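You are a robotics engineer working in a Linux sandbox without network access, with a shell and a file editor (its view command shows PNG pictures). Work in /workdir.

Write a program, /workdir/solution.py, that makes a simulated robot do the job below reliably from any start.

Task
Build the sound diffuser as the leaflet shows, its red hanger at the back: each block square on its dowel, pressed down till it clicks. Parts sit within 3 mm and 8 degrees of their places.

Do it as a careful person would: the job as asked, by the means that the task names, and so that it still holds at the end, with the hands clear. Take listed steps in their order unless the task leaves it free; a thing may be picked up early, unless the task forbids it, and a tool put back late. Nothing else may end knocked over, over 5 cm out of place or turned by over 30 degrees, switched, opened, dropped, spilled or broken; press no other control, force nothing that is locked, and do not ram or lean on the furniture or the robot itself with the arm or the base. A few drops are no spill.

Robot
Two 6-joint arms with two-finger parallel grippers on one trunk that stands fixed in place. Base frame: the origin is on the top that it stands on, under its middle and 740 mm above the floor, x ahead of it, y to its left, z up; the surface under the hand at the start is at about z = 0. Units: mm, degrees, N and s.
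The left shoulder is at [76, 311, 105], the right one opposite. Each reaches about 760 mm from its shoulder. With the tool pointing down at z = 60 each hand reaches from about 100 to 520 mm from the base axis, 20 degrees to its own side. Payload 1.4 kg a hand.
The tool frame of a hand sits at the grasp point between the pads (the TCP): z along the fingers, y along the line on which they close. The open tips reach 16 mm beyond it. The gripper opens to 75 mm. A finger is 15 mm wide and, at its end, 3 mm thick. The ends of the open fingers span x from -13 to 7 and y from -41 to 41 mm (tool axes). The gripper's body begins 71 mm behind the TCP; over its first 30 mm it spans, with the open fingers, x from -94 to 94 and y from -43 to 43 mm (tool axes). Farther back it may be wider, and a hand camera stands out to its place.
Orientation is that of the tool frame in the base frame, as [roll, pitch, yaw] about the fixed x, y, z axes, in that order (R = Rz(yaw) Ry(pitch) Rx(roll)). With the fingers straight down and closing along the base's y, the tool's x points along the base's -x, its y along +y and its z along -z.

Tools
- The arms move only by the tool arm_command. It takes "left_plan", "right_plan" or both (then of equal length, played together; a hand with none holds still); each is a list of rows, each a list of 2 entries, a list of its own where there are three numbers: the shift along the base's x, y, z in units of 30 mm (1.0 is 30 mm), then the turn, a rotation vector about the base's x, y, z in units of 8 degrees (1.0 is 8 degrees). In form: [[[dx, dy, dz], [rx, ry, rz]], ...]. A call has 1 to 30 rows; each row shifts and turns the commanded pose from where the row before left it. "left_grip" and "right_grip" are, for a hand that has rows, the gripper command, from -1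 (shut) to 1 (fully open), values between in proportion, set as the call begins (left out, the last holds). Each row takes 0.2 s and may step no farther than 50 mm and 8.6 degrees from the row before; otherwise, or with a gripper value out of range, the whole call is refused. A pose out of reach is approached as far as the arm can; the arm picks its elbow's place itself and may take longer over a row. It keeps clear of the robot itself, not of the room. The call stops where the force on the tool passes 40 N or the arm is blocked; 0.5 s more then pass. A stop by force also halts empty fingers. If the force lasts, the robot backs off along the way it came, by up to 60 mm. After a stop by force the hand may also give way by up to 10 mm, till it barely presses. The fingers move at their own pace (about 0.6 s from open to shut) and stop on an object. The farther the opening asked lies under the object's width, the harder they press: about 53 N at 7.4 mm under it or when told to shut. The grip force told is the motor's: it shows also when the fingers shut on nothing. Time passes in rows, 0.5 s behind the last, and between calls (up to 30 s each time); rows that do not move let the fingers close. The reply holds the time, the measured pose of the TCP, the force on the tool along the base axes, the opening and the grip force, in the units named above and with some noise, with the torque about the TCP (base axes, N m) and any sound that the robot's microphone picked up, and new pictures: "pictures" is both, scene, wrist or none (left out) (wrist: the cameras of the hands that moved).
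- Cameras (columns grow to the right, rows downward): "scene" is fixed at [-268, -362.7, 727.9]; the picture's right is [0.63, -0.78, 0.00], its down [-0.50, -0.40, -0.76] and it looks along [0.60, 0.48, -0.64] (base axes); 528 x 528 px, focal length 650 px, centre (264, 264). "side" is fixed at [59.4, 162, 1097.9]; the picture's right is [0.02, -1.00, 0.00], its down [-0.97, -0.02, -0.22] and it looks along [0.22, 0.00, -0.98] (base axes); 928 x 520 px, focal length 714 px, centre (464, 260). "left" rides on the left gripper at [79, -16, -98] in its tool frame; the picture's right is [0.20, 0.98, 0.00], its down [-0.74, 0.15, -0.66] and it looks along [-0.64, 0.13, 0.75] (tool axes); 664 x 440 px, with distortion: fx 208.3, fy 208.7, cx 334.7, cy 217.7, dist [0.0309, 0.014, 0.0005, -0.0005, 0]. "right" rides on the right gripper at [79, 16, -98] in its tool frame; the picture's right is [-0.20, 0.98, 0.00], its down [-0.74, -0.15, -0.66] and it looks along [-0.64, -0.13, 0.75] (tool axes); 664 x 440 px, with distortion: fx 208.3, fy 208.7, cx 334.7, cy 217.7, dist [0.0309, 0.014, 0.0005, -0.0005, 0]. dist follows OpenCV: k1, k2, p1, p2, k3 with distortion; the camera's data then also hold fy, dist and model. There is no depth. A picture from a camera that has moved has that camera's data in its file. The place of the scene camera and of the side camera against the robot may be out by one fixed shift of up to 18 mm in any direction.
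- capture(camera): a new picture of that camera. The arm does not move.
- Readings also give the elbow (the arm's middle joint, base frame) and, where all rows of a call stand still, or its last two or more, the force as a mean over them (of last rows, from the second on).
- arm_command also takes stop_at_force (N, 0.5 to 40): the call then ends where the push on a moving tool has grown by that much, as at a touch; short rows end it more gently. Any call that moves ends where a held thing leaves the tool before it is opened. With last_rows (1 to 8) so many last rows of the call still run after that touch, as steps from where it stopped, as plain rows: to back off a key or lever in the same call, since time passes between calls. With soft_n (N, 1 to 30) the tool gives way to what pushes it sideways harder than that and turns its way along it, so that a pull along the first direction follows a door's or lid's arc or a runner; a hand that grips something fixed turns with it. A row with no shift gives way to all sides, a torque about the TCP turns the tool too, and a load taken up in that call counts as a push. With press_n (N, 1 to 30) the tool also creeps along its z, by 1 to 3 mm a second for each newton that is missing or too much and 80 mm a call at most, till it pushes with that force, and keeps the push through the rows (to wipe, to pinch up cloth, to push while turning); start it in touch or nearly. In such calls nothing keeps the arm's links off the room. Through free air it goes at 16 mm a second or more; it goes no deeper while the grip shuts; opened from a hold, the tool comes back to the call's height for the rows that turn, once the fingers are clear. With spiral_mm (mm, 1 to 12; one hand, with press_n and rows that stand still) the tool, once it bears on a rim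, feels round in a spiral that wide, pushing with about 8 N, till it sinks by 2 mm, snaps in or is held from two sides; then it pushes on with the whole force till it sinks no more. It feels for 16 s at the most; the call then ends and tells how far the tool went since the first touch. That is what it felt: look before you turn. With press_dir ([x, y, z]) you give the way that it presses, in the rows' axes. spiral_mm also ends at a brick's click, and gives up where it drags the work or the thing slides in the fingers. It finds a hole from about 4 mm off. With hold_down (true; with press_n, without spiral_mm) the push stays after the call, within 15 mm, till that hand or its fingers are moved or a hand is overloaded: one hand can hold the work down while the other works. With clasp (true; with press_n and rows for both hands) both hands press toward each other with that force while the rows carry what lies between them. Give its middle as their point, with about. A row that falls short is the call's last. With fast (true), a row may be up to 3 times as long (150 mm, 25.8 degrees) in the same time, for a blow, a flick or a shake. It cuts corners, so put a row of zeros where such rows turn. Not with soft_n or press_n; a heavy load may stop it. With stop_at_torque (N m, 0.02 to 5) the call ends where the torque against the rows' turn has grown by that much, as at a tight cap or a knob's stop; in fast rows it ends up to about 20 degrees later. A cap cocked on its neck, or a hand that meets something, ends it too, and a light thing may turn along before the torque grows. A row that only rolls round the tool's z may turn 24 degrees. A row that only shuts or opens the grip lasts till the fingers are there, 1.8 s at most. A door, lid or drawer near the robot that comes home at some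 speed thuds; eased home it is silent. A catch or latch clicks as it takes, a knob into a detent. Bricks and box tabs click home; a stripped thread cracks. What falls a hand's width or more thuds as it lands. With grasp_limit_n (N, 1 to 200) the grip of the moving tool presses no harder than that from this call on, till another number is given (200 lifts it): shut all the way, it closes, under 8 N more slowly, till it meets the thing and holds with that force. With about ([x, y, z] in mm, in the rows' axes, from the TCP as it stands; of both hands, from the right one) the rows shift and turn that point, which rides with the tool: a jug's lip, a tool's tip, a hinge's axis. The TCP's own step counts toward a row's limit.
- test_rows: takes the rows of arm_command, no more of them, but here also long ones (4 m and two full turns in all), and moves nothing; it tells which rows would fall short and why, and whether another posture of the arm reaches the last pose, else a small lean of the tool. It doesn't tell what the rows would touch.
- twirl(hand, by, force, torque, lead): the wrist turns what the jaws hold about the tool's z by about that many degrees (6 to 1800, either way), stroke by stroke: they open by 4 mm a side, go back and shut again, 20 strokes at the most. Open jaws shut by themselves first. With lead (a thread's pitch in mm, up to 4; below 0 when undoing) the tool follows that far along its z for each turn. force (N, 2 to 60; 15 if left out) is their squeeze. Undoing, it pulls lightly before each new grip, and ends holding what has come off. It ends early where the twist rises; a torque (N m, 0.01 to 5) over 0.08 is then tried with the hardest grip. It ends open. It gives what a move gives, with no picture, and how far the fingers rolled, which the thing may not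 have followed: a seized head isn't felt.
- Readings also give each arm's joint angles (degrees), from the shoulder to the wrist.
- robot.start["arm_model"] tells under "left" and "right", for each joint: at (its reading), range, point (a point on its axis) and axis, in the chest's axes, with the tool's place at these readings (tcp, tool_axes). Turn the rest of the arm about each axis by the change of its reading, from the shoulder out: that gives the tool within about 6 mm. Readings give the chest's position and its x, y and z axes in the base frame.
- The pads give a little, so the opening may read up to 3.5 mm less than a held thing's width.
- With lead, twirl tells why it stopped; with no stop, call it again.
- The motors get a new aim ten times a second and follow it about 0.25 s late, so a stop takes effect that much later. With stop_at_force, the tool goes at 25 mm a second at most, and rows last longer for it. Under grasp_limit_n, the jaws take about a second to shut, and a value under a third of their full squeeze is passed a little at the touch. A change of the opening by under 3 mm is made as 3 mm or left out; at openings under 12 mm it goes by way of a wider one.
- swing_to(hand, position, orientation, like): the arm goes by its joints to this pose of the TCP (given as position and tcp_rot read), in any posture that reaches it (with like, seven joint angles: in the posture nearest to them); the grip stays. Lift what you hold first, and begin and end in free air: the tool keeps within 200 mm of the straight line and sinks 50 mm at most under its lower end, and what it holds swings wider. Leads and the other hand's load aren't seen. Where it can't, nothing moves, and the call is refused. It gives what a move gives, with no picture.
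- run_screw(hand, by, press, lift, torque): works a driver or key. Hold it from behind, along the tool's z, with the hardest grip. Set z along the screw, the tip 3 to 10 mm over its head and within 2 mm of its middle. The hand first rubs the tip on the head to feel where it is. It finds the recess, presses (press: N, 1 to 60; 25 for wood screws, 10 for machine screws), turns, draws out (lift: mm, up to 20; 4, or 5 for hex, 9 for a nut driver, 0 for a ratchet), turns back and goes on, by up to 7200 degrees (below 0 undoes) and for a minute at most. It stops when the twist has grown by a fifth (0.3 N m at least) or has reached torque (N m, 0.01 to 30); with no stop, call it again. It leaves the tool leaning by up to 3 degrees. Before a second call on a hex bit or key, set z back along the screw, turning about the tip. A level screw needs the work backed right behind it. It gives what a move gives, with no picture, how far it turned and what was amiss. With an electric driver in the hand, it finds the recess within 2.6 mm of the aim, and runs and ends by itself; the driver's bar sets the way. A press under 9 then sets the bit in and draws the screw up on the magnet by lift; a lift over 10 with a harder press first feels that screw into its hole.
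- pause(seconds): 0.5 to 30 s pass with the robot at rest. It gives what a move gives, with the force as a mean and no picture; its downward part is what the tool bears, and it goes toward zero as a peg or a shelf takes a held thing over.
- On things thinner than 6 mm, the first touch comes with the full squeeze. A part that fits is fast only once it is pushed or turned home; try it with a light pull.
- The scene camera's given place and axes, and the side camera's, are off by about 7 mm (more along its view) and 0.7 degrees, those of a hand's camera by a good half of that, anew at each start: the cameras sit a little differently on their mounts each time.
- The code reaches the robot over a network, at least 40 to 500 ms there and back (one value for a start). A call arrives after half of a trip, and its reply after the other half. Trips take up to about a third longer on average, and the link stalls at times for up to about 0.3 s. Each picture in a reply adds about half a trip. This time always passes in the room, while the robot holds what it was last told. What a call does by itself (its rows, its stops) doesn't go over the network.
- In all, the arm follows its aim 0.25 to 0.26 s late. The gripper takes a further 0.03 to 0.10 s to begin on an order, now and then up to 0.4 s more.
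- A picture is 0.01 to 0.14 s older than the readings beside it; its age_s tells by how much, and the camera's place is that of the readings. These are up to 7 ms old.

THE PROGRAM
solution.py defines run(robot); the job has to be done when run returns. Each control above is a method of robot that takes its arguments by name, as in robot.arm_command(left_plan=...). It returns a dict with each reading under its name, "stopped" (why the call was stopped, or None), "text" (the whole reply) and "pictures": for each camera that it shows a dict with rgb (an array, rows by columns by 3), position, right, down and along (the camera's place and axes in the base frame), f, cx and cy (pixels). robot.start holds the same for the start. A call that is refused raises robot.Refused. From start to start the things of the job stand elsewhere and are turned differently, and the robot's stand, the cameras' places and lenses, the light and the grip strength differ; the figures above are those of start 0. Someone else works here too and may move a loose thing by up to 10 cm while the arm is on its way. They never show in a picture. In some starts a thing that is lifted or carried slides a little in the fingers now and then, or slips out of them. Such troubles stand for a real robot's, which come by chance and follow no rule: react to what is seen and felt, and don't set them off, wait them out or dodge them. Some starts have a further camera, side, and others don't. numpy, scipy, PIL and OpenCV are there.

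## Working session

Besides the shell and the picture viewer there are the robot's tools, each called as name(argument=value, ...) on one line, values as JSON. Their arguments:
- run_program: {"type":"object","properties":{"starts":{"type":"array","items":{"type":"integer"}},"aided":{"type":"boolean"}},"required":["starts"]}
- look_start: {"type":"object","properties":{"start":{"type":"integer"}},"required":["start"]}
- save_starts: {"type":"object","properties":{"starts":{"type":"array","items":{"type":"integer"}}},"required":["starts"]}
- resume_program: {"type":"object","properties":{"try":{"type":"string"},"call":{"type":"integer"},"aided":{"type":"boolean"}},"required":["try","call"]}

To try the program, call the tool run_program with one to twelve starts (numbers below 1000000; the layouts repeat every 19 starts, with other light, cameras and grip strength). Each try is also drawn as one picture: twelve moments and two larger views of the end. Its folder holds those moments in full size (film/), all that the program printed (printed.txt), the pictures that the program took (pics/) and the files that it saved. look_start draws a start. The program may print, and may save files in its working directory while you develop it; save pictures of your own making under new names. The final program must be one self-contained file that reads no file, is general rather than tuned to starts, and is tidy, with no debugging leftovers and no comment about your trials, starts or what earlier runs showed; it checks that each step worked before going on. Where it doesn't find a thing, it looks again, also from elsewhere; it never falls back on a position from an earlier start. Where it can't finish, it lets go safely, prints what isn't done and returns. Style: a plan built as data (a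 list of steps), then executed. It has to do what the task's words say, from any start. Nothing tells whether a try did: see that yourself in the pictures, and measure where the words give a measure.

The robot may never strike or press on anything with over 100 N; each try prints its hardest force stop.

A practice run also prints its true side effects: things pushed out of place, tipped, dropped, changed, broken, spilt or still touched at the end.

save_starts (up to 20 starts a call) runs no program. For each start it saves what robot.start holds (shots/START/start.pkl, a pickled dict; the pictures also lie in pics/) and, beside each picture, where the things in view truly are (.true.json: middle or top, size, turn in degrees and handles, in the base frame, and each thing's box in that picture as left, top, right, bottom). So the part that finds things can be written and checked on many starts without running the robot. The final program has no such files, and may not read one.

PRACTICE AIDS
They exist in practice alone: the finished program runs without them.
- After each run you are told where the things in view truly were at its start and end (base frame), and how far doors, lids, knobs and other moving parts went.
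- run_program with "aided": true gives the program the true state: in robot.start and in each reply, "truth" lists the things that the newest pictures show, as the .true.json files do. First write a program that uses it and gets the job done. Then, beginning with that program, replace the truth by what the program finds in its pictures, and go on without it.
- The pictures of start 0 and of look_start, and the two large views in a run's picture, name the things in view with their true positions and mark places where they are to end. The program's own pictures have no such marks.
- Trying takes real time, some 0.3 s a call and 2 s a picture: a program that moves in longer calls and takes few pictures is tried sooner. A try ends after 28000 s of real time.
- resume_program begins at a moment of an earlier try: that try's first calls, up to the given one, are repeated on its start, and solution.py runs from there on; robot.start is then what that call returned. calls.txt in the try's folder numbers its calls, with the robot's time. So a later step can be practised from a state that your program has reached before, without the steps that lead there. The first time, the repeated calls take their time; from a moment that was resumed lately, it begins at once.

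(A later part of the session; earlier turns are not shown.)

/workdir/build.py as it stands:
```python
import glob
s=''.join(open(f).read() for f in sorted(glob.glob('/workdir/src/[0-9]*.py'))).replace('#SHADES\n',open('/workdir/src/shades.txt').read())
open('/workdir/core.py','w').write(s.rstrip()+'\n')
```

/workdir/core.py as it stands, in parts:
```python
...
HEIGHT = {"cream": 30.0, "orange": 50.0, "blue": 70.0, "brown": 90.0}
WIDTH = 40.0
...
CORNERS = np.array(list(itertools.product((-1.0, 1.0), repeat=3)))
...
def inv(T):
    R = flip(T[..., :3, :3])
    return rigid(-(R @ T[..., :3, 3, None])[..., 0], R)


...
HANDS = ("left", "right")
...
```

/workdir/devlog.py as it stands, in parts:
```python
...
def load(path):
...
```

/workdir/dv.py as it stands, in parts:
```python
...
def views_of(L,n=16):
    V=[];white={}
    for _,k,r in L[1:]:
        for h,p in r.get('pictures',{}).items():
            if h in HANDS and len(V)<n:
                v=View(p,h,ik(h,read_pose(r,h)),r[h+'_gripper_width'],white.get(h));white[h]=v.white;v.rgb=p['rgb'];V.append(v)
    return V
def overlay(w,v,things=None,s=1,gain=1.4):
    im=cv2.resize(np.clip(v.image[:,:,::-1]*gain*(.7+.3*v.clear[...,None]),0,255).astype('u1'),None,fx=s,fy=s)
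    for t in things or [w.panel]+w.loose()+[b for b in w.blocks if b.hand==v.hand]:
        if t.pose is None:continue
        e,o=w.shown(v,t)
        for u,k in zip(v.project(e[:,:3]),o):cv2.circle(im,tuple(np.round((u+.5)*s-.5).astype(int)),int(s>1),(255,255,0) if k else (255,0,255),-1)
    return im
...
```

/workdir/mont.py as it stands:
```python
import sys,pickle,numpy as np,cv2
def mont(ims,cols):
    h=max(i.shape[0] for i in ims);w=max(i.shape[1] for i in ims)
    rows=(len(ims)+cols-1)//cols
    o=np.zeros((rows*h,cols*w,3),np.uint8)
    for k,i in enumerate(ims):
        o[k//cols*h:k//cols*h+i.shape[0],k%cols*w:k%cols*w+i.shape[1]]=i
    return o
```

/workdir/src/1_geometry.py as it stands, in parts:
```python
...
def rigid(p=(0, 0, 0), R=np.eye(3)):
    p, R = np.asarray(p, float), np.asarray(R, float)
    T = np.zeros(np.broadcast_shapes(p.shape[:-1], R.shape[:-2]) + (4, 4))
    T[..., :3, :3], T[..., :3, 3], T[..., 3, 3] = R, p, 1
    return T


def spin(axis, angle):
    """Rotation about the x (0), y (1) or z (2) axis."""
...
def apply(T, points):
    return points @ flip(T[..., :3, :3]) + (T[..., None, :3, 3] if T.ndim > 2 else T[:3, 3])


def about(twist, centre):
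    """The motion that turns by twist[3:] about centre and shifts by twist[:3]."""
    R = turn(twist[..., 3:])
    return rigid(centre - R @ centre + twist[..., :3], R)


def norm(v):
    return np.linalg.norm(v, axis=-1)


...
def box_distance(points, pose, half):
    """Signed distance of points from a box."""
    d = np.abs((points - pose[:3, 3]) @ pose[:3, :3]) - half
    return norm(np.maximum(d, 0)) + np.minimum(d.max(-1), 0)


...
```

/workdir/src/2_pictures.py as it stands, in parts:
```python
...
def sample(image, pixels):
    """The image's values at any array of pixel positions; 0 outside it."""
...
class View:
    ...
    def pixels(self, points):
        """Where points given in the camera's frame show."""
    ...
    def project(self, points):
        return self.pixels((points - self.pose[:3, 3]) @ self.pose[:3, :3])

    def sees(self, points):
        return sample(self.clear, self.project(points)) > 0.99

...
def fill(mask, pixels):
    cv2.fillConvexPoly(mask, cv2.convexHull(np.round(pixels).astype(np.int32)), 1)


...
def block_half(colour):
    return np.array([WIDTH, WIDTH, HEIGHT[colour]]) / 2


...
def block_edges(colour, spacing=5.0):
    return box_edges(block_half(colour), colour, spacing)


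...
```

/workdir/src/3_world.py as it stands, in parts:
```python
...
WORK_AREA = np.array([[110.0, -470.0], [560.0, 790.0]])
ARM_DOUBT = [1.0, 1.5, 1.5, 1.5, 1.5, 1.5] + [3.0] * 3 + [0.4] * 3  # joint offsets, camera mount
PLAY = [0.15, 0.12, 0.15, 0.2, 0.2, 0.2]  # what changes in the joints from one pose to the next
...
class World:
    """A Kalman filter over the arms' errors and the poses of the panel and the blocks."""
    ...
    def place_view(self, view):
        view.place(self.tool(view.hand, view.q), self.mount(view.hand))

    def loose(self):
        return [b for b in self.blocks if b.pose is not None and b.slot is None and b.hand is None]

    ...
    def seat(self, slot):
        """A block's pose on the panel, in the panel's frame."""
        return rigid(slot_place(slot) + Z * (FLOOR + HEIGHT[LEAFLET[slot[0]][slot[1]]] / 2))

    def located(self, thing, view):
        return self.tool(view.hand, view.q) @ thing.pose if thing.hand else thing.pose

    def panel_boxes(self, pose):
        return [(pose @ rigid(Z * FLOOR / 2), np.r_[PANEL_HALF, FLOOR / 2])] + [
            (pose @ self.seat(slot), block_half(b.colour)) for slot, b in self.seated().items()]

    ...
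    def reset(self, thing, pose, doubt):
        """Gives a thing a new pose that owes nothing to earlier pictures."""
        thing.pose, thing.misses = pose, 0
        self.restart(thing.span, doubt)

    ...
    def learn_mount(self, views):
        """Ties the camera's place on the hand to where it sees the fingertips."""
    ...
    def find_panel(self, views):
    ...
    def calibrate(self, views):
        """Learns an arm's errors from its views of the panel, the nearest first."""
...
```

```bash
cd /workdir && cat dv.py devlog.py base.py sv.py t9.py solution.py shades.py; cat src/shades.txt
```

```text
import subprocess;subprocess.run(['python3','/workdir/build.py'])
from core import *
from devlog import load
from mont import mont
import glob,time,sys,pickle
np.set_printoptions(precision=1,suppress=True,linewidth=200)
def read_pose(r,h): return rigid(r[h+'_position'],Rotation.from_euler('xyz',r[h+'_tcp_rot'],degrees=True).as_matrix())
def views_of(L,n=16):
    V=[];white={}
    for _,k,r in L[1:]:
        for h,p in r.get('pictures',{}).items():
            if h in HANDS and len(V)<n:
                v=View(p,h,ik(h,read_pose(r,h)),r[h+'_gripper_width'],white.get(h));white[h]=v.white;v.rgb=p['rgb'];V.append(v)
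    return V
def overlay(w,v,things=None,s=1,gain=1.4):
    im=cv2.resize(np.clip(v.image[:,:,::-1]*gain*(.7+.3*v.clear[...,None]),0,255).astype('u1'),None,fx=s,fy=s)
    for t in things or [w.panel]+w.loose()+[b for b in w.blocks if b.hand==v.hand]:
        if t.pose is None:continue
        e,o=w.shown(v,t)
        for u,k in zip(v.project(e[:,:3]),o):cv2.circle(im,tuple(np.round((u+.5)*s-.5).astype(int)),int(s>1),(255,255,0) if k else (255,0,255),-1)
    return im
PAL=dict(table=(90,140,90),paper=(255,255,255),cream=(150,240,250),wood=(70,140,190),brown=(30,40,100),orange=(0,110,255),blue=(230,120,30),red=(200,0,255),dark=(60,60,60))
def classes(v): return sum(v.shows[m][...,None]*np.array(PAL.get(m,(0,0,0))) for m in MATERIALS).astype('u1')
import pickle,numpy as np,os,time
class Log:
    """Wraps the robot and records each call with its reply."""
    def __init__(s,robot):
        s.r=robot;s.start=robot.start;s.Refused=robot.Refused;s.f=open('log.pkl','wb');s.n=0
        s.dump('start',{},robot.start)
    def dump(s,n,k,r):
        import cv2
        r=dict(r)
        if r.get('pictures'):
            r['pictures']={c:{**p,'rgb':cv2.imencode('.jpg',p['rgb'],[cv2.IMWRITE_JPEG_QUALITY,97,cv2.IMWRITE_JPEG_SAMPLING_FACTOR,cv2.IMWRITE_JPEG_SAMPLING_FACTOR_444])[1]} for c,p in r['pictures'].items()}
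        pickle.dump((n,k,r),s.f);s.f.flush()
    def note(s,**k): pickle.dump(('note',k,{}),s.f);s.f.flush()
    def __getattr__(s,n):
        f=getattr(s.r,n)
        def g(**k):
            r=f(**k);s.n+=1;s.dump(n,k,r);return r
        return g
def load(path):
    import cv2
    out=[]
    with open(path,'rb') as f:
        while True:
            try:n,k,r=pickle.load(f)
            except Exception:break
            for p in (r.get('pictures') or {}).values(): p['rgb']=cv2.imdecode(p['rgb'],1)
            out.append((n,k,r))
    return out
import numpy as np
from scipy.spatial.transform import Rotation
HANDS=('left','right')
def rigid(p=(0,0,0),R=np.eye(3)):
    p,R=np.asarray(p,float),np.asarray(R,float)
    T=np.zeros(np.broadcast_shapes(p.shape[:-1],R.shape[:-2])+(4,4))
    T[...,:3,:3],T[...,:3,3],T[...,3,3]=R,p,1
    return T
def spin(axis,deg):
    a=np.radians(np.asarray(deg,float));c,s=np.cos(a),np.sin(a)
    i,j=(axis+1)%3,(axis+2)%3
    R=np.zeros(a.shape+(3,3));R[...,axis,axis]=1
    R[...,i,i],R[...,j,j],R[...,j,i],R[...,i,j]=c,c,s,-s
    return R
def inv(T):
    Rt=np.swapaxes(T[...,:3,:3],-1,-2)
    return rigid(-(Rt@T[...,:3,3,None])[...,0],Rt)
def apply(T,P): return P@np.swapaxes(T[...,:3,:3],-1,-2)+(T[...,None,:3,3] if T.ndim>2 else T[:3,3])
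def rotvec(R): return Rotation.from_matrix(R).as_rotvec(degrees=True)
def turn(v): return Rotation.from_rotvec(v,degrees=True).as_matrix()
DOWN=np.diag([-1.,1,-1])
def tool(p,yaw=0,tilt=0,roll=0): return rigid(p,spin(2,yaw)@spin(1,-np.asarray(tilt,float))@spin(0,roll)@DOWN)
BASE={'left':np.array([60.,300,105]),'right':np.array([60.,-300,105])}
LINKS=np.array([[0,0,0],[20,0,0],[0,0,264],[245,0,60],[74,0,0],[0,0,0.]])
AXES=(2,1,1,1,2,0)
FLANGE=rigid((166.3,0,-44),spin(1,90))
LIMIT=np.array([[-145,145],[-88,118],[-88,85],[-88,88],[-88,88],[-118,118]],float)
def frames(hand,q):
    T,out=rigid(BASE[hand]),[]
    for i in range(6):
        T=T@rigid(LINKS[i],spin(AXES[i],q[...,i]));out.append(T)
    return out+[T@FLANGE]
def fk(hand,q): return frames(hand,np.asarray(q,float))[-1]
def ik(hand,T):
    F=T@inv(FLANGE);w=F[...,:3,3]-BASE[hand]
    q0=np.degrees(np.arctan2(w[...,1],w[...,0]))
    R=spin(2,-q0)@F[...,:3,:3]
    q4=np.degrees(np.arcsin(np.clip(R[...,1,0],-1,1)))
    pitch=np.arctan2(-R[...,2,0],R[...,0,0])
    q5=np.degrees(np.arctan2(-R[...,1,2],R[...,1,1]))
    r=np.hypot(w[...,0],w[...,1])-20-74*np.cos(pitch);z=w[...,2]+74*np.sin(pitch)
    d=np.hypot(r,z);fore=np.hypot(245,60)
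    with np.errstate(invalid='ignore'):
        q1=np.arctan2(r,z)-np.arccos((264**2+d*d-fore**2)/(2*264*d))
        bend=np.arccos((d*d-264**2-fore**2)/(2*264*fore))
    q2=bend-np.arctan2(245,60)
    return np.stack([q0,np.degrees(q1),np.degrees(q2),np.degrees(pitch-q1-q2),q4,q5],-1)
def slack(q): return np.nan_to_num(np.minimum(q-LIMIT[:,0],LIMIT[:,1]-q).min(-1),nan=-99)
def joints(r,hand):
    a=r[hand+'_joint angles'];s=-1 if hand=='left' else 1
    return np.array([s*a[0],a[1],a[3]-90,a[4],-s*(a[5]-90),s*a[5+1]])
def read_pose(r,h): return rigid(r[h+'_position'],Rotation.from_euler('xyz',r[h+'_tcp_rot'],degrees=True).as_matrix())
class Arm:
    def __init__(s,robot,hand):
        s.robot,s.hand=robot,hand;s.r=robot.start;s.cmd=read_pose(s.r,hand)
    @property
    def pose(s): return read_pose(s.r,s.hand)
    def send(s,path,rest=2,**k):
        rows=[]
        for T in path:
            rows.append([((T[:3,3]-s.cmd[:3,3])/30).tolist(),(rotvec(T[:3,:3]@s.cmd[:3,:3].T)/8).tolist()]);s.cmd=T
        rows+=[[[0,0,0],[0,0,0]]]*rest
        while len(rows)>30:
            s.robot.arm_command(**{s.hand+'_plan':rows[:25]});rows=rows[25:]
        s.r=s.robot.arm_command(**{s.hand+'_plan':rows},**k)
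        return s.r
    def line(s,T,step=25,**k):
        d=T[:3,3]-s.cmd[:3,3];w=rotvec(T[:3,:3]@s.cmd[:3,:3].T)
        n=int(max(1,np.ceil(np.linalg.norm(d)/step),np.ceil(np.linalg.norm(w)/8)))
        path=[rigid(s.cmd[:3,3]+d*t,turn(w*t)@s.cmd[:3,:3]) for t in np.arange(1,n+1)/n]
        assert slack(ik(s.hand,np.array(path))).min()>.5,ik(s.hand,np.array(path))
        return s.send(path,**k)
    def swing(s,T,**k):
        a,b=ik(s.hand,s.cmd),ik(s.hand,T);assert slack(b)>.5,b
        for n in range(1,80):
            P=fk(s.hand,a+(b-a)*np.linspace(0,1,n+1)[:,None])
            if np.linalg.norm(np.diff(P[:,:3,3],axis=0),axis=1).max()<35 and np.linalg.norm(rotvec(P[1:,:3,:3]@np.swapaxes(P[:-1,:3,:3],1,2)),axis=1).max()<8:break
        return s.send(P[1:],**k)
from base import *
def viewpoint(hand,target,yaw):
    """Highest-scoring tool pose from which the camera sees target ahead of the fingers."""
    tilt,roll,z=np.meshgrid(np.arange(-20,41,4.),np.arange(-24,25,6.),np.arange(150,221,10.))
    T=tool(np.zeros(3),yaw,tilt.ravel(),roll.ravel());R=T[:,:3,:3]
    d=R@[-.34,0,.94];c=R@[79,0,-98.];cz=z.ravel()+c[:,2]
    T[:,:3,3]=np.r_[target,0]+d*(cz/d[:,2])[:,None]-c
    q=ik(hand,T);cost=abs(tilt.ravel())+abs(roll.ravel())*.7-.25*z.ravel()+1e3*(slack(q)<4)+1e3*(q[:,2]<-62)
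    i=cost.argmin();return T[i] if cost[i]<500 else None
SURVEY={'left':[((350,570),40),((280,470),0),((400,450),0),((380,440),-60),((370,380),70),((290,260),10),((300,170),-60),((300,110),-10)],
 'right':[((370,-320),-30),((290,-200),0),((400,-160),0),((380,-180),-65),((380,-100),70),((290,-50),0),((300,60),60),((290,100),15)]}
if __name__=='__main__':
  np.set_printoptions(precision=0,suppress=True)
  for h in HANDS:
    for t,y in SURVEY[h]:
        T=viewpoint(h,t,y);print(h,t,y,None if T is None else (T[:3,3],T[:3,2]*100,ik(h,T)))
  for r in (0,90,45):print(ik('left',rigid((380,160,430),spin(0,r)@spin(1,80))))
from dv import *
ims=[]
for f in sorted(glob.glob('runs/00[78]_*/log.pkl')):
    L=load(f);t=time.time();V=views_of(L);w=World();t1=time.time()
    Vs={h:[v for v in V if v.hand==h] for h in HANDS}
    print(f,'white',np.array([v.white[0] for v in V])*10)
    for h in HANDS:w.learn_mount(Vs[h])
    print(' mount',w.errors['left'][6:12],w.errors['right'][6:12])
    ok=w.find_panel(Vs['left']);t2=time.time();c=[w.calibrate(Vs[h]) for h in HANDS] if ok else None
    P=[t for t in L[0][2]['truth'] if 'panel' in t['name']][0]
    if ok:print(' ',c,apply(w.panel.pose,Y*14),round(heading(w.panel.pose),1),P['centre'],P['yaw'],w.errors['left'][:12],w.errors['right'][:12],round(t1-t,1),round(t2-t1,1),round(time.time()-t2,1))
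    for v in V:w.place_view(v)
    ims+=[overlay(w,V[5])[:300],classes(V[2])[:300],overlay(w,V[14])[:300]]
cv2.imwrite('tmp/a.png',mont(ims,3))
import sys,os
sys.path.insert(0,'/workdir')
from sv import *
from devlog import Log
def run(robot):
    robot=Log(robot)
    A={h:Arm(robot,h) for h in HANDS}
    for h in HANDS:
        a=A[h];sg=1 if h=='left' else -1
        a.line(tool(a.cmd[:3,3]+(0,0,45),0,8))
        for t,y in SURVEY[h]:a.swing(viewpoint(h,t,y),rest=3,pictures='wrist')
        a.swing(tool((220,sg*450,175),sg*30,5))
    a=A['left'];T=tool((330,150,140),0,15);a.swing(T);q=ik('left',T)
    for d in [-4,0,.5,1,1.2,1.4,1.6,1.2,.8,.4,0,-.4,-.8,-1.2,-1.4,-1.6,-4,4,0]:
        c=q+d*np.array([1,-1,1,1,1,1]);a.line(fk('left',c),rest=3);robot.note(cmd=c,d=d)
import numpy as np
def g(name,w,m,sd,slope=(0,0)):
    A=np.diag(sd).astype(float);A[1,0]=slope[0]*sd[0];A[2,0]=slope[1]*sd[0]
    U=np.linalg.cholesky(np.linalg.inv(A@A.T)).T
    return (name,w,tuple(m),tuple(round(float(x),1) for x in U[np.triu_indices(3)]))
S=[g('table',1,(-.2,0,.03),(.35,.025,.04),(-.03,-.15)),g('paper',.5,(.3,.1,-.04),(.3,.02,.04)),g('cream',.5,(.2,.145,.12),(.35,.025,.05),(-.04,-.15)),
g('wood',1,(-.1,.32,.35),(.35,.035,.09),(-.08,-.3)),g('wood',.2,(-1.1,.45,.7),(.4,.07,.25)),g('brown',.5,(-1.2,.42,.2),(.4,.06,.12),(-.15,-.25)),g('orange',.5,(-.6,.68,.8),(.45,.08,.35)),g('blue',.5,(-.6,-.42,-.42),(.45,.12,.1)),
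g('red',.2,(-1.5,1.3,.15),(.45,.25,.2)),g('dark',1,(-1.3,.1,0),(.5,.06,.12))]
open('src/shades.txt','w').write(''.join(f'    {s!r},\n'.replace("'",'"') for s in S))
    ("table", 1, (-0.2, 0, 0.03), (4.9, 9.9, 19.3, 38.8, -4.9, 15.2)),
    ("paper", 0.5, (0.3, 0.1, -0.04), (3.3, 0.0, 0.0, 50.0, 0.0, 25.0)),
    ("cream", 0.5, (0.2, 0.145, 0.12), (4.4, 14.4, 13.5, 37.3, -5.2, 13.8)),
    ("wood", 1, (-0.1, 0.32, 0.35), (4.9, 13.2, 7.5, 25.3, -3.9, 7.2)),
    ("wood", 0.2, (-1.1, 0.45, 0.7), (2.5, 0.0, 0.0, 14.3, 0.0, 4.0)),
    ("brown", 0.5, (-1.2, 0.42, 0.2), (4.1, 10.2, 4.2, 13.2, -3.3, 6.4)),
    ("orange", 0.5, (-0.6, 0.68, 0.8), (2.2, 0.0, 0.0, 12.5, 0.0, 2.9)),
    ("blue", 0.5, (-0.6, -0.42, -0.42), (2.2, 0.0, 0.0, 8.3, 0.0, 10.0)),
    ("red", 0.2, (-1.5, 1.3, 0.15), (2.2, 0.0, 0.0, 4.0, 0.0, 5.0)),
    ("dark", 1, (-1.3, 0.1, 0), (2.0, 0.0, 0.0, 16.7, 0.0, 8.3)),
```

View /workdir/tmp/a.png

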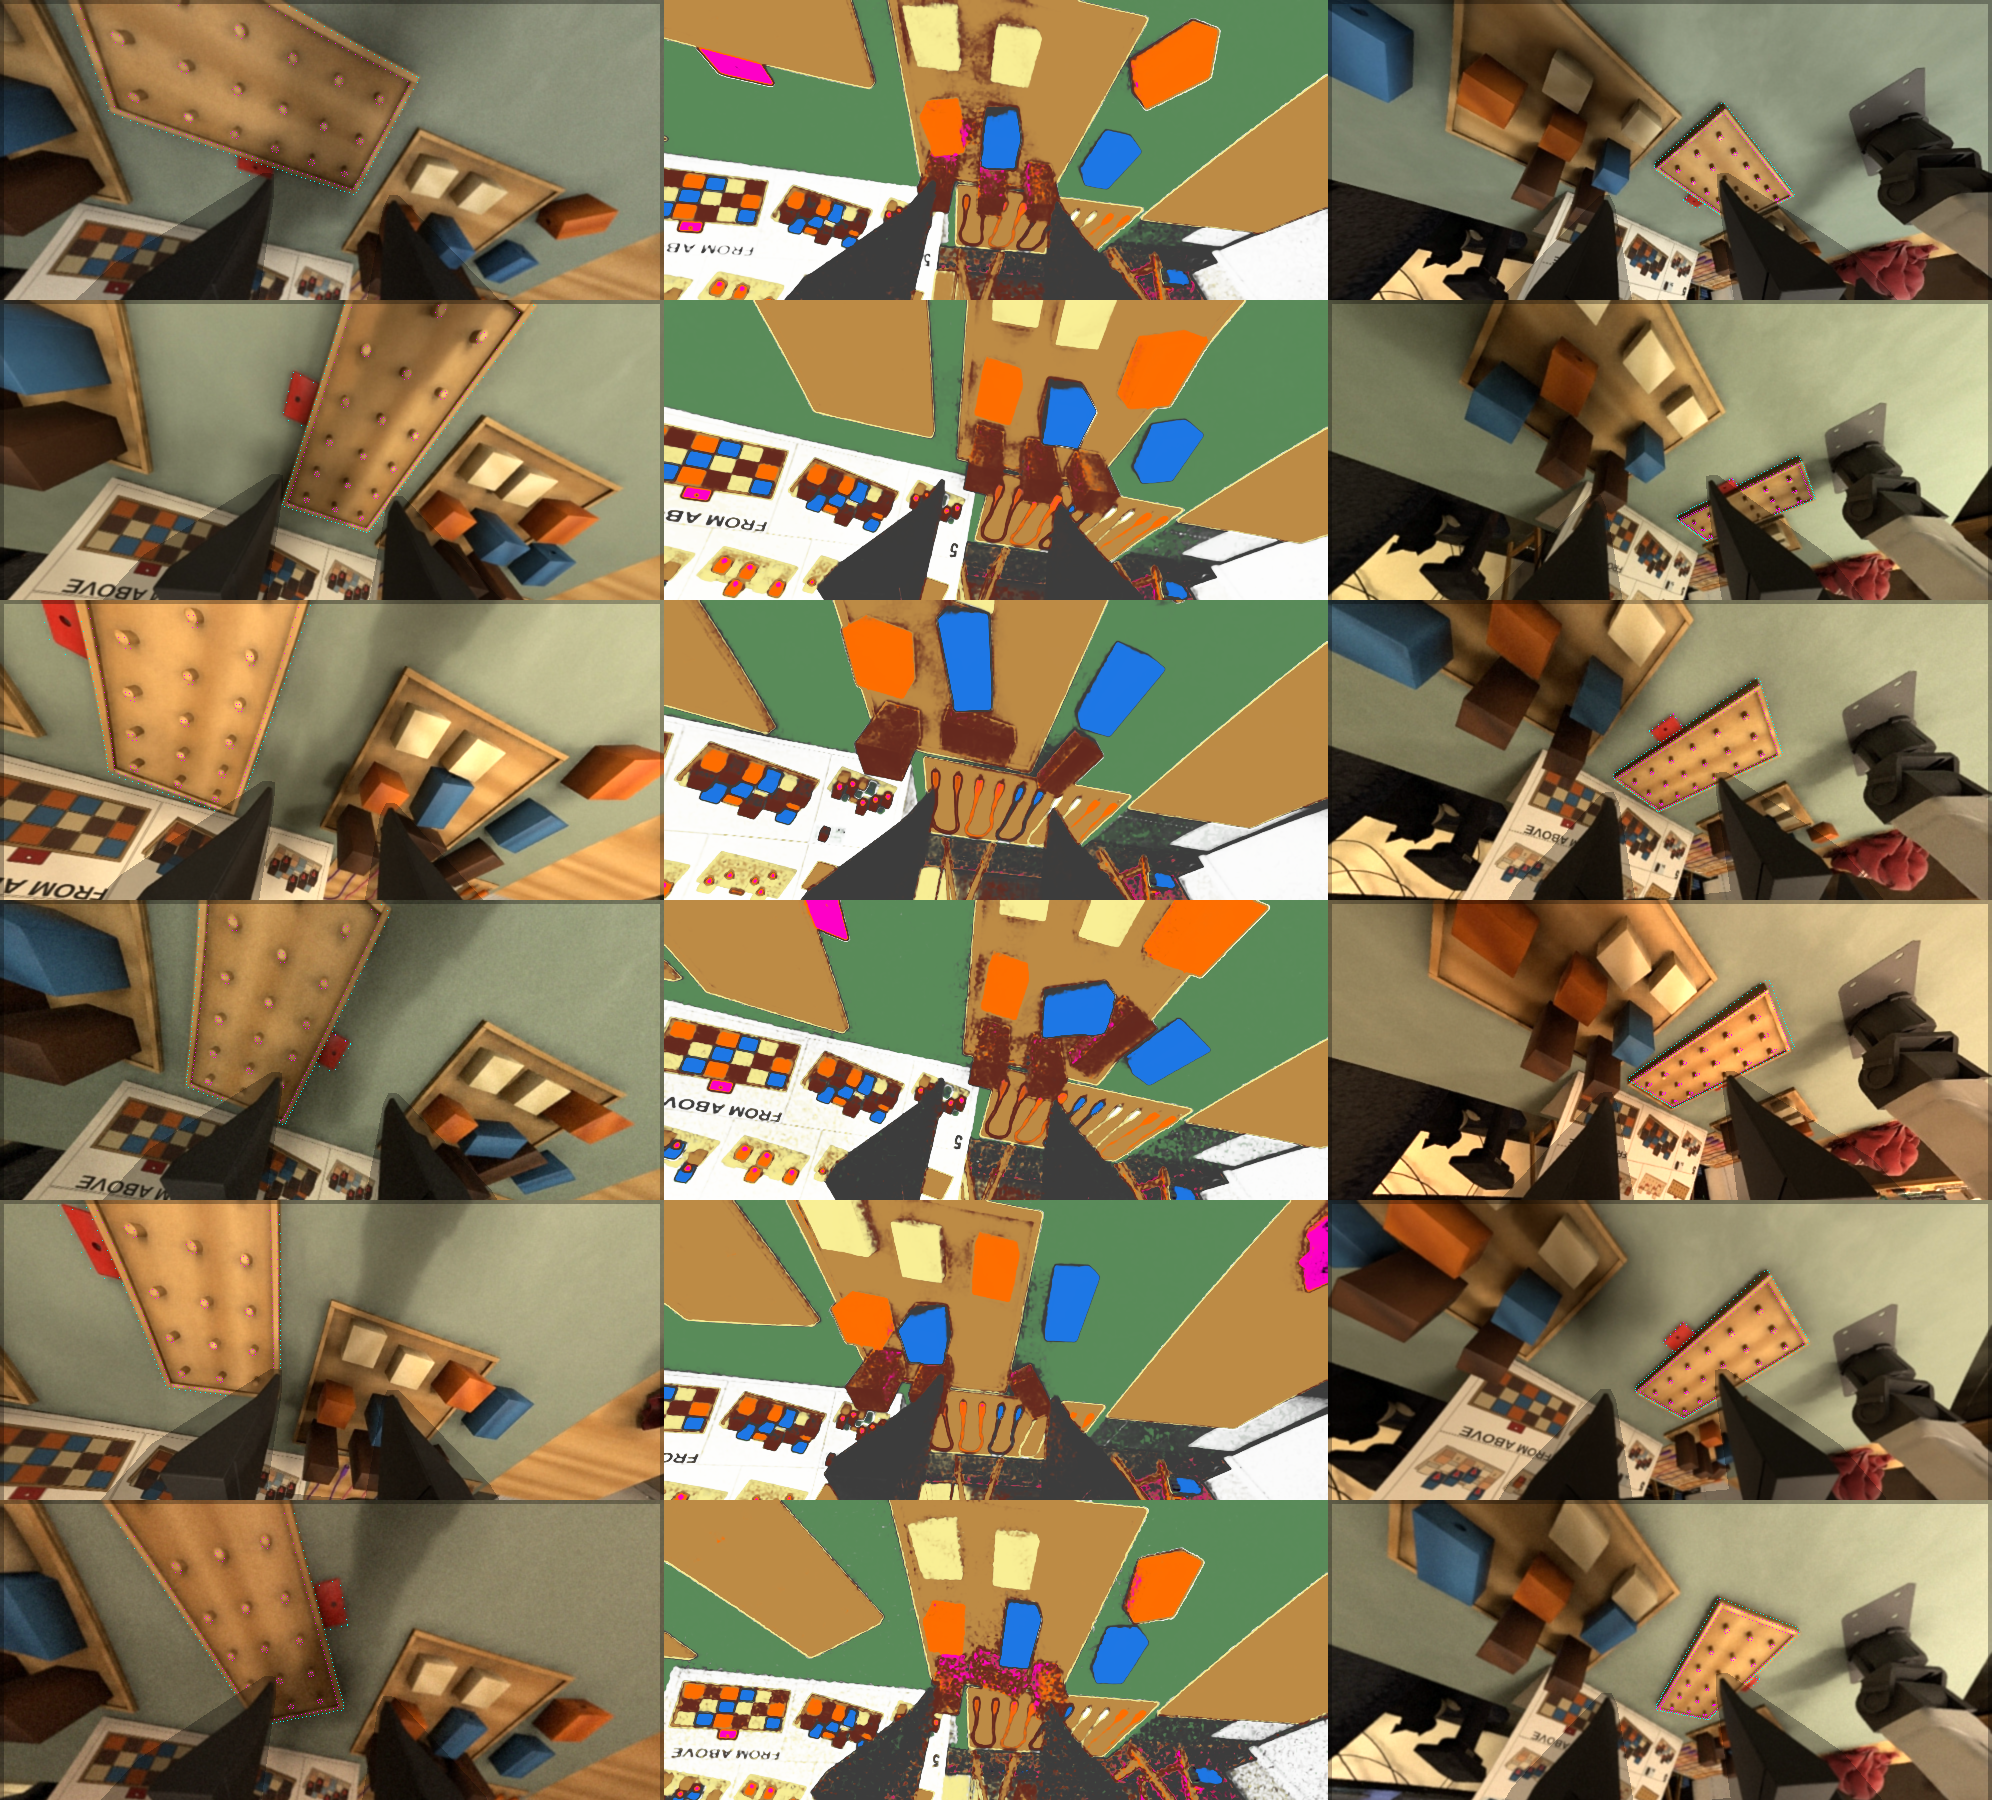

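View /workdir/start0/pics/000_scene.png

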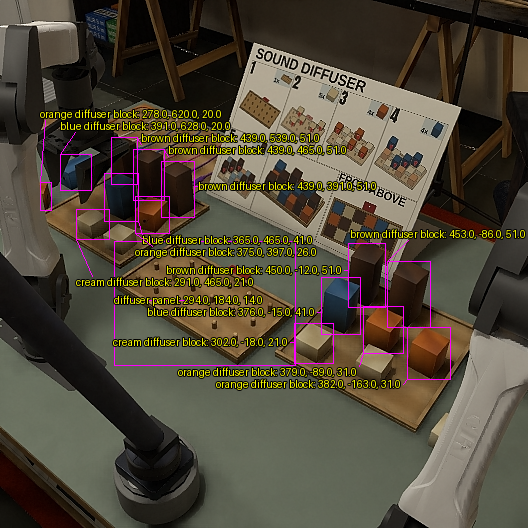

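View /workdir/start0/pics/000_side.png

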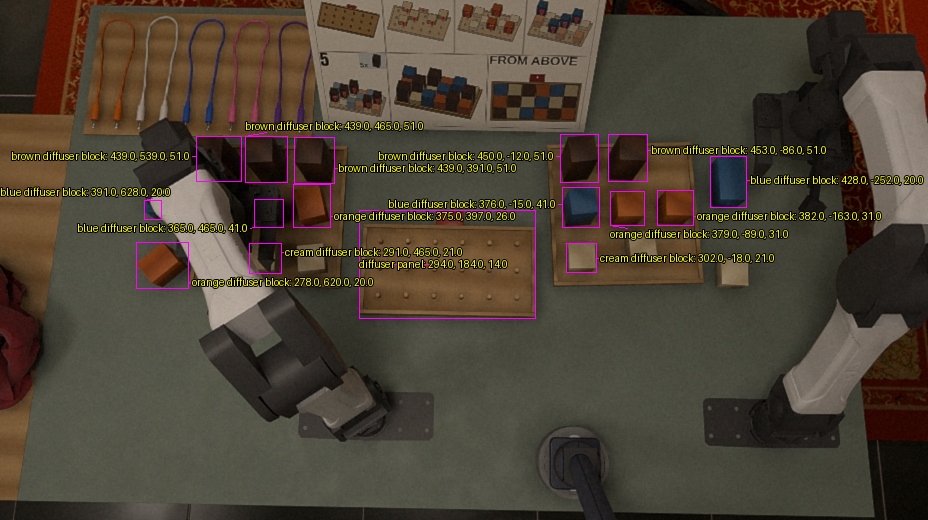

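```bash
cd /workdir && python3 - <<'E'
import re
s=open('src/3_world.py').read()
s=s.replace("ARM_DOUBT = [1.0, 1.5, 1.5, 1.5, 1.5, 1.5]","ARM_DOUBT = [1.5, 1.5, 1.5, 2.5, 2.5, 3.0]")
open('src/3_world.py','w').write(s)
E
cat > src/4_blocks.py <<'E'
# ------------------------------------------------------------------------------ finding the blocks

TRAY_TOP = 6.0


class Search:
    """Rates poses of a block by how well its outline fits what no known block accounts for."""

    def __init__(self, world, views, colour):
        self.views, self.colour, self.maps = views, colour, []
        for view in views:
            world.place_view(view)
            known = np.zeros(view.clear.shape, np.uint8)
            for block in world.blocks:
                pose = world.block_pose(block, view)
                if block.colour == colour and pose is not None:
                    corners = apply(inv(view.pose) @ pose, CORNERS * (block_half(colour) + 2))
                    if corners[:, 2].min() > 10:
                        fill(known, view.pixels(corners))
            own, ground = view.shows[colour], sum(view.shows[m] for m in ("table", "wood", "paper"))
            self.maps.append(np.dstack([own * (1 - known), own, ground, view.clear]))

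    def weight(self, view, points):
        return np.exp(-(norm(points - view.pose[:3, 3]) / 430) ** 4)

    def rate(self, poses, depth):
        edges = block_edges(self.colour, 4 * depth + 2).astype(np.float32)
        first, second = edges[:, 3:6], edges[:, 6:9]
        total, seen = np.zeros(len(poses)), np.zeros(len(poses))
        for view, maps in zip(self.views, self.maps):
            weight = self.weight(view, poses[:, :3, 3])
            eye = apply(inv(poses), view.pose[None, :3, 3])[:, 0]
            outline = (eye @ first.T > (edges[:, :3] * first).sum(1)) != (eye @ second.T > (edges[:, :3] * second).sum(1))
            outline &= (weight > 0.05)[:, None]
            if not outline.any():
                continue
            to_camera = (inv(view.pose) @ poses).astype(np.float32)
            maps = cv2.GaussianBlur(maps, (0, 0), depth * 0.3)
            inner, outer = (sample(maps, view.pixels(apply(to_camera, edges[:, :3] + s * depth * (first + second))[outline]))
                            for s in (-1, 1))
            clear, rows = inner[:, 3] * outer[:, 3], np.nonzero(outline)[0]
            weight = weight * 2 / len(edges)
            total += weight * np.bincount(rows, clear * (inner[:, 0] * (1 - outer[:, 1]) - inner[:, 2]), len(poses))
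            seen += weight * np.bincount(rows, clear, len(poses))
        return total / (seen + 0.15)

    def guesses(self):
        """Standing and lying poses wherever the views agree on the colour."""
        grid = np.stack(np.meshgrid(*(np.arange(low, high, 6.0) for low, high in WORK_AREA.T), [0.0]), -1)[:, :, 0]
        poses = [np.zeros((0, 4, 4))]
        for height, turns in ((HEIGHT[self.colour], spin(2, np.arange(0, 90, 15))),
                              (WIDTH, spin(2, np.arange(0, 180, 12)) @ spin(1, 90))):
            points = grid + Z * (height + TRAY_TOP) / 2
            shown = sum(sample(maps, view.project(points)) * (self.weight(view, points) * view.sees(points))[..., None]
                        for view, maps in zip(self.views, self.maps))
            share = cv2.blur(shown[..., 0] / (shown[..., 0] + shown[..., 2] + 0.1), (3, 3))
            poses.append(rigid(points[share > 0.55][:, None], turns).reshape(-1, 4, 4))
        poses = np.concatenate(poses)
        return poses[np.argsort(-self.rate(poses, 5.0))] if len(poses) else poses

    def refine(self, pose, doubt, rng):
        centre, mean, shape = pose[:3, 3], np.zeros(6), np.diag(np.square(doubt))
        for depth in (5.0, 4.0, 3.5, 3.0, 3.0):
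            draws = rng.multivariate_normal(mean, shape, 120)
            best = draws[np.argsort(-self.rate(about(draws, centre) @ pose, depth))[:15]]
            mean, shape = best.mean(0), 0.3 * shape + 0.7 * np.cov(best.T)
        return about(mean, centre) @ pose


def overlap(pose, colour, others):
    """Which of the other blocks' poses reach well into this block."""
    inside = np.array([[0, 0, z] for z in np.linspace(-1, 1, 5)]) * (block_half(colour)[2] - 15)
    return box_distance(apply(others, inside), pose, block_half(colour)).min(1) < 9


def detect_blocks(world, views, least=0.3):
    """Gives rough poses to missing blocks that the views show; returns those blocks."""
    found = []
    for colour in HEIGHT:
        missing = [b for b in world.missing() if b.colour == colour]
        guesses = Search(world, views, colour).guesses() if missing else ()
        for block in missing:
            if not len(guesses):
                break
            search = Search(world, views, colour)
            best = guesses[:600][search.rate(guesses[:600], 5.0).argmax()]
            pose = search.refine(best, [4, 4, 2, 0.01, 0.01, 8], world.rng)
            block.score = search.rate(pose[None], 3.5)[0]
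            if block.score < least:
                break
            pose[2, 3] = (HEIGHT[colour] if pose[2, 2] > 0.9 else WIDTH) / 2 + TRAY_TOP / 2
            world.reset(block, pose, [5, 5, 3, 1.5, 1.5, 6])
            block.sure = 0.0
            found.append(block)
            guesses = guesses[~overlap(pose, colour, guesses)]
    return found
E
python3 - <<'E'
s=open('/workdir/src/3_world.py').read()
s=s.replace('''    def panel_boxes(self, pose):''','''    def block_pose(self, block, view):
        """Where a block is while the view is taken; None if that isn't known."""
        if block.slot is not None:
            return None if self.panel.pose is None else self.panel.pose @ self.seat(block.slot)
        return self.located(block, view) if block.hand in (None, view.hand) else None

    def panel_boxes(self, pose):''')
open('/workdir/src/3_world.py','w').write(s)
E
cat > t10.py <<'E'
from dv import *
def compare(w,truth):
    out=[]
    for t in truth:
        if 'block' not in t['name']:continue
        c=t['name'].split()[0];bs=[b for b in w.loose() if b.colour==c]
        if not bs: out.append(c+' none');continue
        b=min(bs,key=lambda b:norm(b.pose[:3,3]-t['centre']));d=b.pose[:3,3]-t['centre']
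        out.append(f"{c[:2]}{'|' if abs(b.pose[2,2])>.8 else '_'}({d[0]:.0f},{d[1]:.0f},{d[2]:.0f})")
    return ' '.join(out)
if __name__=='__main__':
  ims=[]
  for f in sorted(glob.glob('runs/00[78]_*/log.pkl')):
    L=load(f);V=views_of(L);w=World()
    Vs={h:[v for v in V if v.hand==h] for h in HANDS}
    for h in HANDS:w.learn_mount(Vs[h])
    ok=w.find_panel(Vs['left']);c=[w.calibrate(Vs[h]) for h in HANDS]
    t=time.time();found=detect_blocks(w,V)
    print(f,len(found),round(time.time()-t,1),[(b.colour[:2],round(b.score,2)) for b in found])
    print('  ',compare(w,L[0][2]['truth']))
    for v in V:w.place_view(v)
    ims+=[overlay(w,V[i])[:300] for i in (0,2,9)]
  cv2.imwrite('tmp/a.png',mont(ims,3))
E
python3 t10.py
```

```text
runs/007_start0/log.pkl 17 5.4 [('cr', np.float64(0.84)), ('cr', np.float64(0.65)), ('cr', np.float64(0.56)), ('cr', np.float64(0.36)), ('cr', np.float64(0.34)), ('or', np.float64(0.8)), ('or', np.float64(0.85)), ('or', np.float64(0.78)), ('or', np.float64(0.78)), ('bl', np.float64(0.81)), ('bl', np.float64(0.83)), ('bl', np.float64(0.64)), ('bl', np.float64(0.51)), ('br', np.float64(0.47)), ('br', np.float64(0.5)), ('br', np.float64(0.46)), ('br', np.float64(0.34))]
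   br|(8,-3,-3) br|(-5,-5,-3) br|(8,71,-3) br|(-3,-5,-3) br|(1,-1,-3) bl_(-9,-5,3) bl_(4,-3,3) bl|(-3,-3,-3) bl|(7,-2,-3) or|(-5,-4,-3) or_(3,-1,-3) or|(-6,-4,-3) or_(5,-0,3) cr_(-5,1,2) cr|(4,-1,-3)
runs/008_start1/log.pkl 17 5.8 [('cr', np.float64(0.63)), ('cr', np.float64(0.63)), ('cr', np.float64(0.67)), ('cr', np.float64(0.58)), ('cr', np.float64(0.52)), ('or', np.float64(0.93)), ('or', np.float64(0.9)), ('or', np.float64(0.9)), ('or', np.float64(0.9)), ('bl', np.float64(0.81)), ('bl', np.float64(0.67)), ('bl', np.float64(0.61)), ('bl', np.float64(0.57)), ('br', np.float64(0.49)), ('br', np.float64(0.47)), ('br', np.float64(0.44)), ('br', np.float64(0.35))]
   br|(2,-1,-3) br|(-8,-5,-3) br|(-0,-3,-3) br|(-8,69,-3) br|(-2,-2,-3) bl|(-10,-5,-3) bl_(-1,-3,3) bl|(-9,-3,-3) bl|(1,1,-3) or_(-10,-4,-3) or|(-2,-1,-3) or_(-12,-5,3) or_(0,3,-3) cr_(-10,2,2) cr|(-2,2,-3)
runs/008_start14/log.pkl 18 5.1 [('cr', np.float64(0.84)), ('cr', np.float64(0.65)), ('cr', np.float64(0.63)), ('cr', np.float64(0.65)), ('cr', np.float64(0.53)), ('or', np.float64(0.92)), ('or', np.float64(0.86)), ('or', np.float64(0.77)), ('or', np.float64(0.87)), ('bl', np.float64(0.88)), ('bl', np.float64(0.72)), ('bl', np.float64(0.65)), ('bl', np.float64(0.65)), ('br', np.float64(0.53)), ('br', np.float64(0.54)), ('br', np.float64(0.44)), ('br', np.float64(0.41)), ('br', np.float64(0.38))]
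   br_(7,2,1) br|(-1,-2,-3) br_(2,-2,-3) br|(-1,-2,-3) br|(10,-2,-6) bl|(-1,-2,-3) bl_(2,-1,3) bl|(-1,-1,-3) bl_(2,-3,-3) or|(-1,-2,-3) or|(1,-1,-3) or_(-2,-2,3) or_(2,3,3) cr_(-2,0,2) cr_(0,-1,2)
runs/008_start16/log.pkl 17 5.3 [('cr', np.float64(0.72)), ('cr', np.float64(0.53)), ('cr', np.float64(0.6)), ('cr', np.float64(0.34)), ('cr', np.float64(0.39)), ('or', np.float64(0.9)), ('or', np.float64(0.86)), ('or', np.float64(0.86)), ('or', np.float64(0.77)), ('bl', np.float64(0.89)), ('bl', np.float64(0.72)), ('bl', np.float64(0.78)), ('bl', np.float64(0.49)), ('br', np.float64(0.42)), ('br', np.float64(0.4)), ('br', np.float64(0.39)), ('br', np.float64(0.32))]
   br_(-18,9,-3) br|(5,9,-3) br|(-13,11,-3) br|(5,83,-3) br|(-12,11,-3) bl_(11,3,3) bl_(-23,7,3) bl|(5,6,-3) bl_(-14,11,-3) or|(8,6,-3) or|(-12,8,-3) or|(10,6,-3) or_(-19,9,-8) cr_(6,5,2) cr_(-16,7,2)
runs/008_start4/log.pkl 17 4.9 [('cr', np.float64(0.81)), ('cr', np.float64(0.68)), ('cr', np.float64(0.62)), ('cr', np.float64(0.6)), ('cr', np.float64(0.63)), ('or', np.float64(0.87)), ('or', np.float64(0.92)), ('or', np.float64(0.77)), ('or', np.float64(0.8)), ('bl', np.float64(0.83)), ('bl', np.float64(0.67)), ('bl', np.float64(0.6)), ('bl', np.float64(0.51)), ('br', np.float64(0.5)), ('br', np.float64(0.44)), ('br', np.float64(0.46)), ('br', np.float64(0.4))]
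   br_(-9,5,1) br|(-8,1,-3) br|(-10,5,-3) br|(-5,75,-3) br|(-9,5,-3) bl_(-4,-1,-3) bl_(-11,5,3) bl|(-7,2,-3) bl|(-9,5,-3) or|(-7,-1,-3) or|(-10,5,-3) or_(-7,-3,3) or|(-10,5,-3) cr|(-8,2,-3) cr_(-11,5,2)
runs/008_start7/log.pkl 16 5.1 [('cr', np.float64(0.73)), ('cr', np.float64(0.57)), ('cr', np.float64(0.67)), ('cr', np.float64(0.61)), ('cr', np.float64(0.49)), ('or', np.float64(0.87)), ('or', np.float64(0.84)), ('or', np.float64(0.73)), ('or', np.float64(0.73)), ('bl', np.float64(0.75)), ('bl', np.float64(0.75)), ('bl', np.float64(0.74)), ('bl', np.float64(0.47)), ('br', np.float64(0.45)), ('br', np.float64(0.36)), ('br', np.float64(0.35))]
   br|(-7,-138,-3) br|(1,6,-3) br|(-5,-61,22) br|(6,7,-3) br|(-7,10,-3) bl_(6,6,-3) bl_(-9,7,3) bl_(-0,6,-3) bl_(-3,8,-3) or|(2,6,-3) or|(-5,9,-3) or_(4,4,3) or_(-8,7,3) cr|(-1,7,-3) cr|(-6,7,-3)
```

```bash
cd /workdir && python3 - <<'E'
from dv import *
L=load('runs/008_start7/log.pkl')
seen={}
for _,k,r in L:
    for t in r.get('truth',[]):
        seen.setdefault(t.get('id',t['name']+str(t['centre'])),t)
for k,t in seen.items():print(k,{a:b for a,b in t.items() if a not in('boxes','box')})
E
```

```text
diffuser panel[288.0, 189.0, 14.0] {'name': 'diffuser panel', 'centre': [288.0, 189.0, 14.0], 'size': [266.0, 168.0, 28.0], 'yaw': 30.0, 'tilt': 0, 'foot_top_z': [0.0, 28.0]}
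brown diffuser block[439.0, 539.0, 51.0] {'name': 'brown diffuser block', 'centre': [439.0, 539.0, 51.0], 'size': [40.0, 40.0, 90.0], 'yaw': -88.0, 'tilt': 0, 'foot_top_z': [6.0, 96.0]}
brown diffuser block[439.0, -31.0, 51.0] {'name': 'brown diffuser block', 'centre': [439.0, -31.0, 51.0], 'size': [40.0, 40.0, 90.0], 'yaw': -84.0, 'tilt': 0, 'foot_top_z': [6.0, 96.0]}
brown diffuser block[437.0, 462.0, 26.0] {'name': 'brown diffuser block', 'centre': [437.0, 462.0, 26.0], 'size': [40.0, 40.0, 90.0], 'yaw': -89.0, 'tilt': 90, 'foot_top_z': [6.0, 46.0]}
brown diffuser block[439.0, -105.0, 51.0] {'name': 'brown diffuser block', 'centre': [439.0, -105.0, 51.0], 'size': [40.0, 40.0, 90.0], 'yaw': -94.0, 'tilt': 0, 'foot_top_z': [6.0, 96.0]}
brown diffuser block[439.0, 391.0, 51.0] {'name': 'brown diffuser block', 'centre': [439.0, 391.0, 51.0], 'size': [40.0, 40.0, 90.0], 'yaw': -93.0, 'tilt': 0, 'foot_top_z': [6.0, 96.0]}
blue diffuser block[410.0, -174.0, 26.0] {'name': 'blue diffuser block', 'centre': [410.0, -174.0, 26.0], 'size': [40.0, 40.0, 70.0], 'yaw': 13.0, 'tilt': 90, 'foot_top_z': [6.0, 46.0]}
blue diffuser block[390.0, 628.0, 20.0] {'name': 'blue diffuser block', 'centre': [390.0, 628.0, 20.0], 'size': [40.0, 40.0, 70.0], 'yaw': -174.0, 'tilt': 90, 'foot_top_z': [0.0, 40.0]}
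blue diffuser block[348.0, -27.0, 26.0] {'name': 'blue diffuser block', 'centre': [348.0, -27.0, 26.0], 'size': [40.0, 40.0, 70.0], 'yaw': 163.0, 'tilt': 90, 'foot_top_z': [6.0, 46.0]}
blue diffuser block[369.0, 483.0, 26.0] {'name': 'blue diffuser block', 'centre': [369.0, 483.0, 26.0], 'size': [40.0, 40.0, 70.0], 'yaw': -5.0, 'tilt': 90, 'foot_top_z': [6.0, 46.0]}
orange diffuser block[365.0, -105.0, 31.0] {'name': 'orange diffuser block', 'centre': [365.0, -105.0, 31.0], 'size': [40.0, 40.0, 50.0], 'yaw': -90.0, 'tilt': 0, 'foot_top_z': [6.0, 56.0]}
orange diffuser block[365.0, 391.0, 31.0] {'name': 'orange diffuser block', 'centre': [365.0, 391.0, 31.0], 'size': [40.0, 40.0, 50.0], 'yaw': -93.0, 'tilt': 0, 'foot_top_z': [6.0, 56.0]}
orange diffuser block[284.0, -251.0, 20.0] {'name': 'orange diffuser block', 'centre': [284.0, -251.0, 20.0], 'size': [40.0, 40.0, 50.0], 'yaw': -169.0, 'tilt': 90, 'foot_top_z': [0.0, 40.0]}
orange diffuser block[304.0, 624.0, 20.0] {'name': 'orange diffuser block', 'centre': [304.0, 624.0, 20.0], 'size': [40.0, 40.0, 50.0], 'yaw': 15.0, 'tilt': 90, 'foot_top_z': [0.0, 40.0]}
cream diffuser block[291.0, -31.0, 21.0] {'name': 'cream diffuser block', 'centre': [291.0, -31.0, 21.0], 'size': [40.0, 40.0, 30.0], 'yaw': -91.0, 'tilt': 0, 'foot_top_z': [6.0, 36.0]}
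cream diffuser block[291.0, 465.0, 21.0] {'name': 'cream diffuser block', 'centre': [291.0, 465.0, 21.0], 'size': [40.0, 40.0, 30.0], 'yaw': -90.0, 'tilt': 0, 'foot_top_z': [6.0, 36.0]}
```

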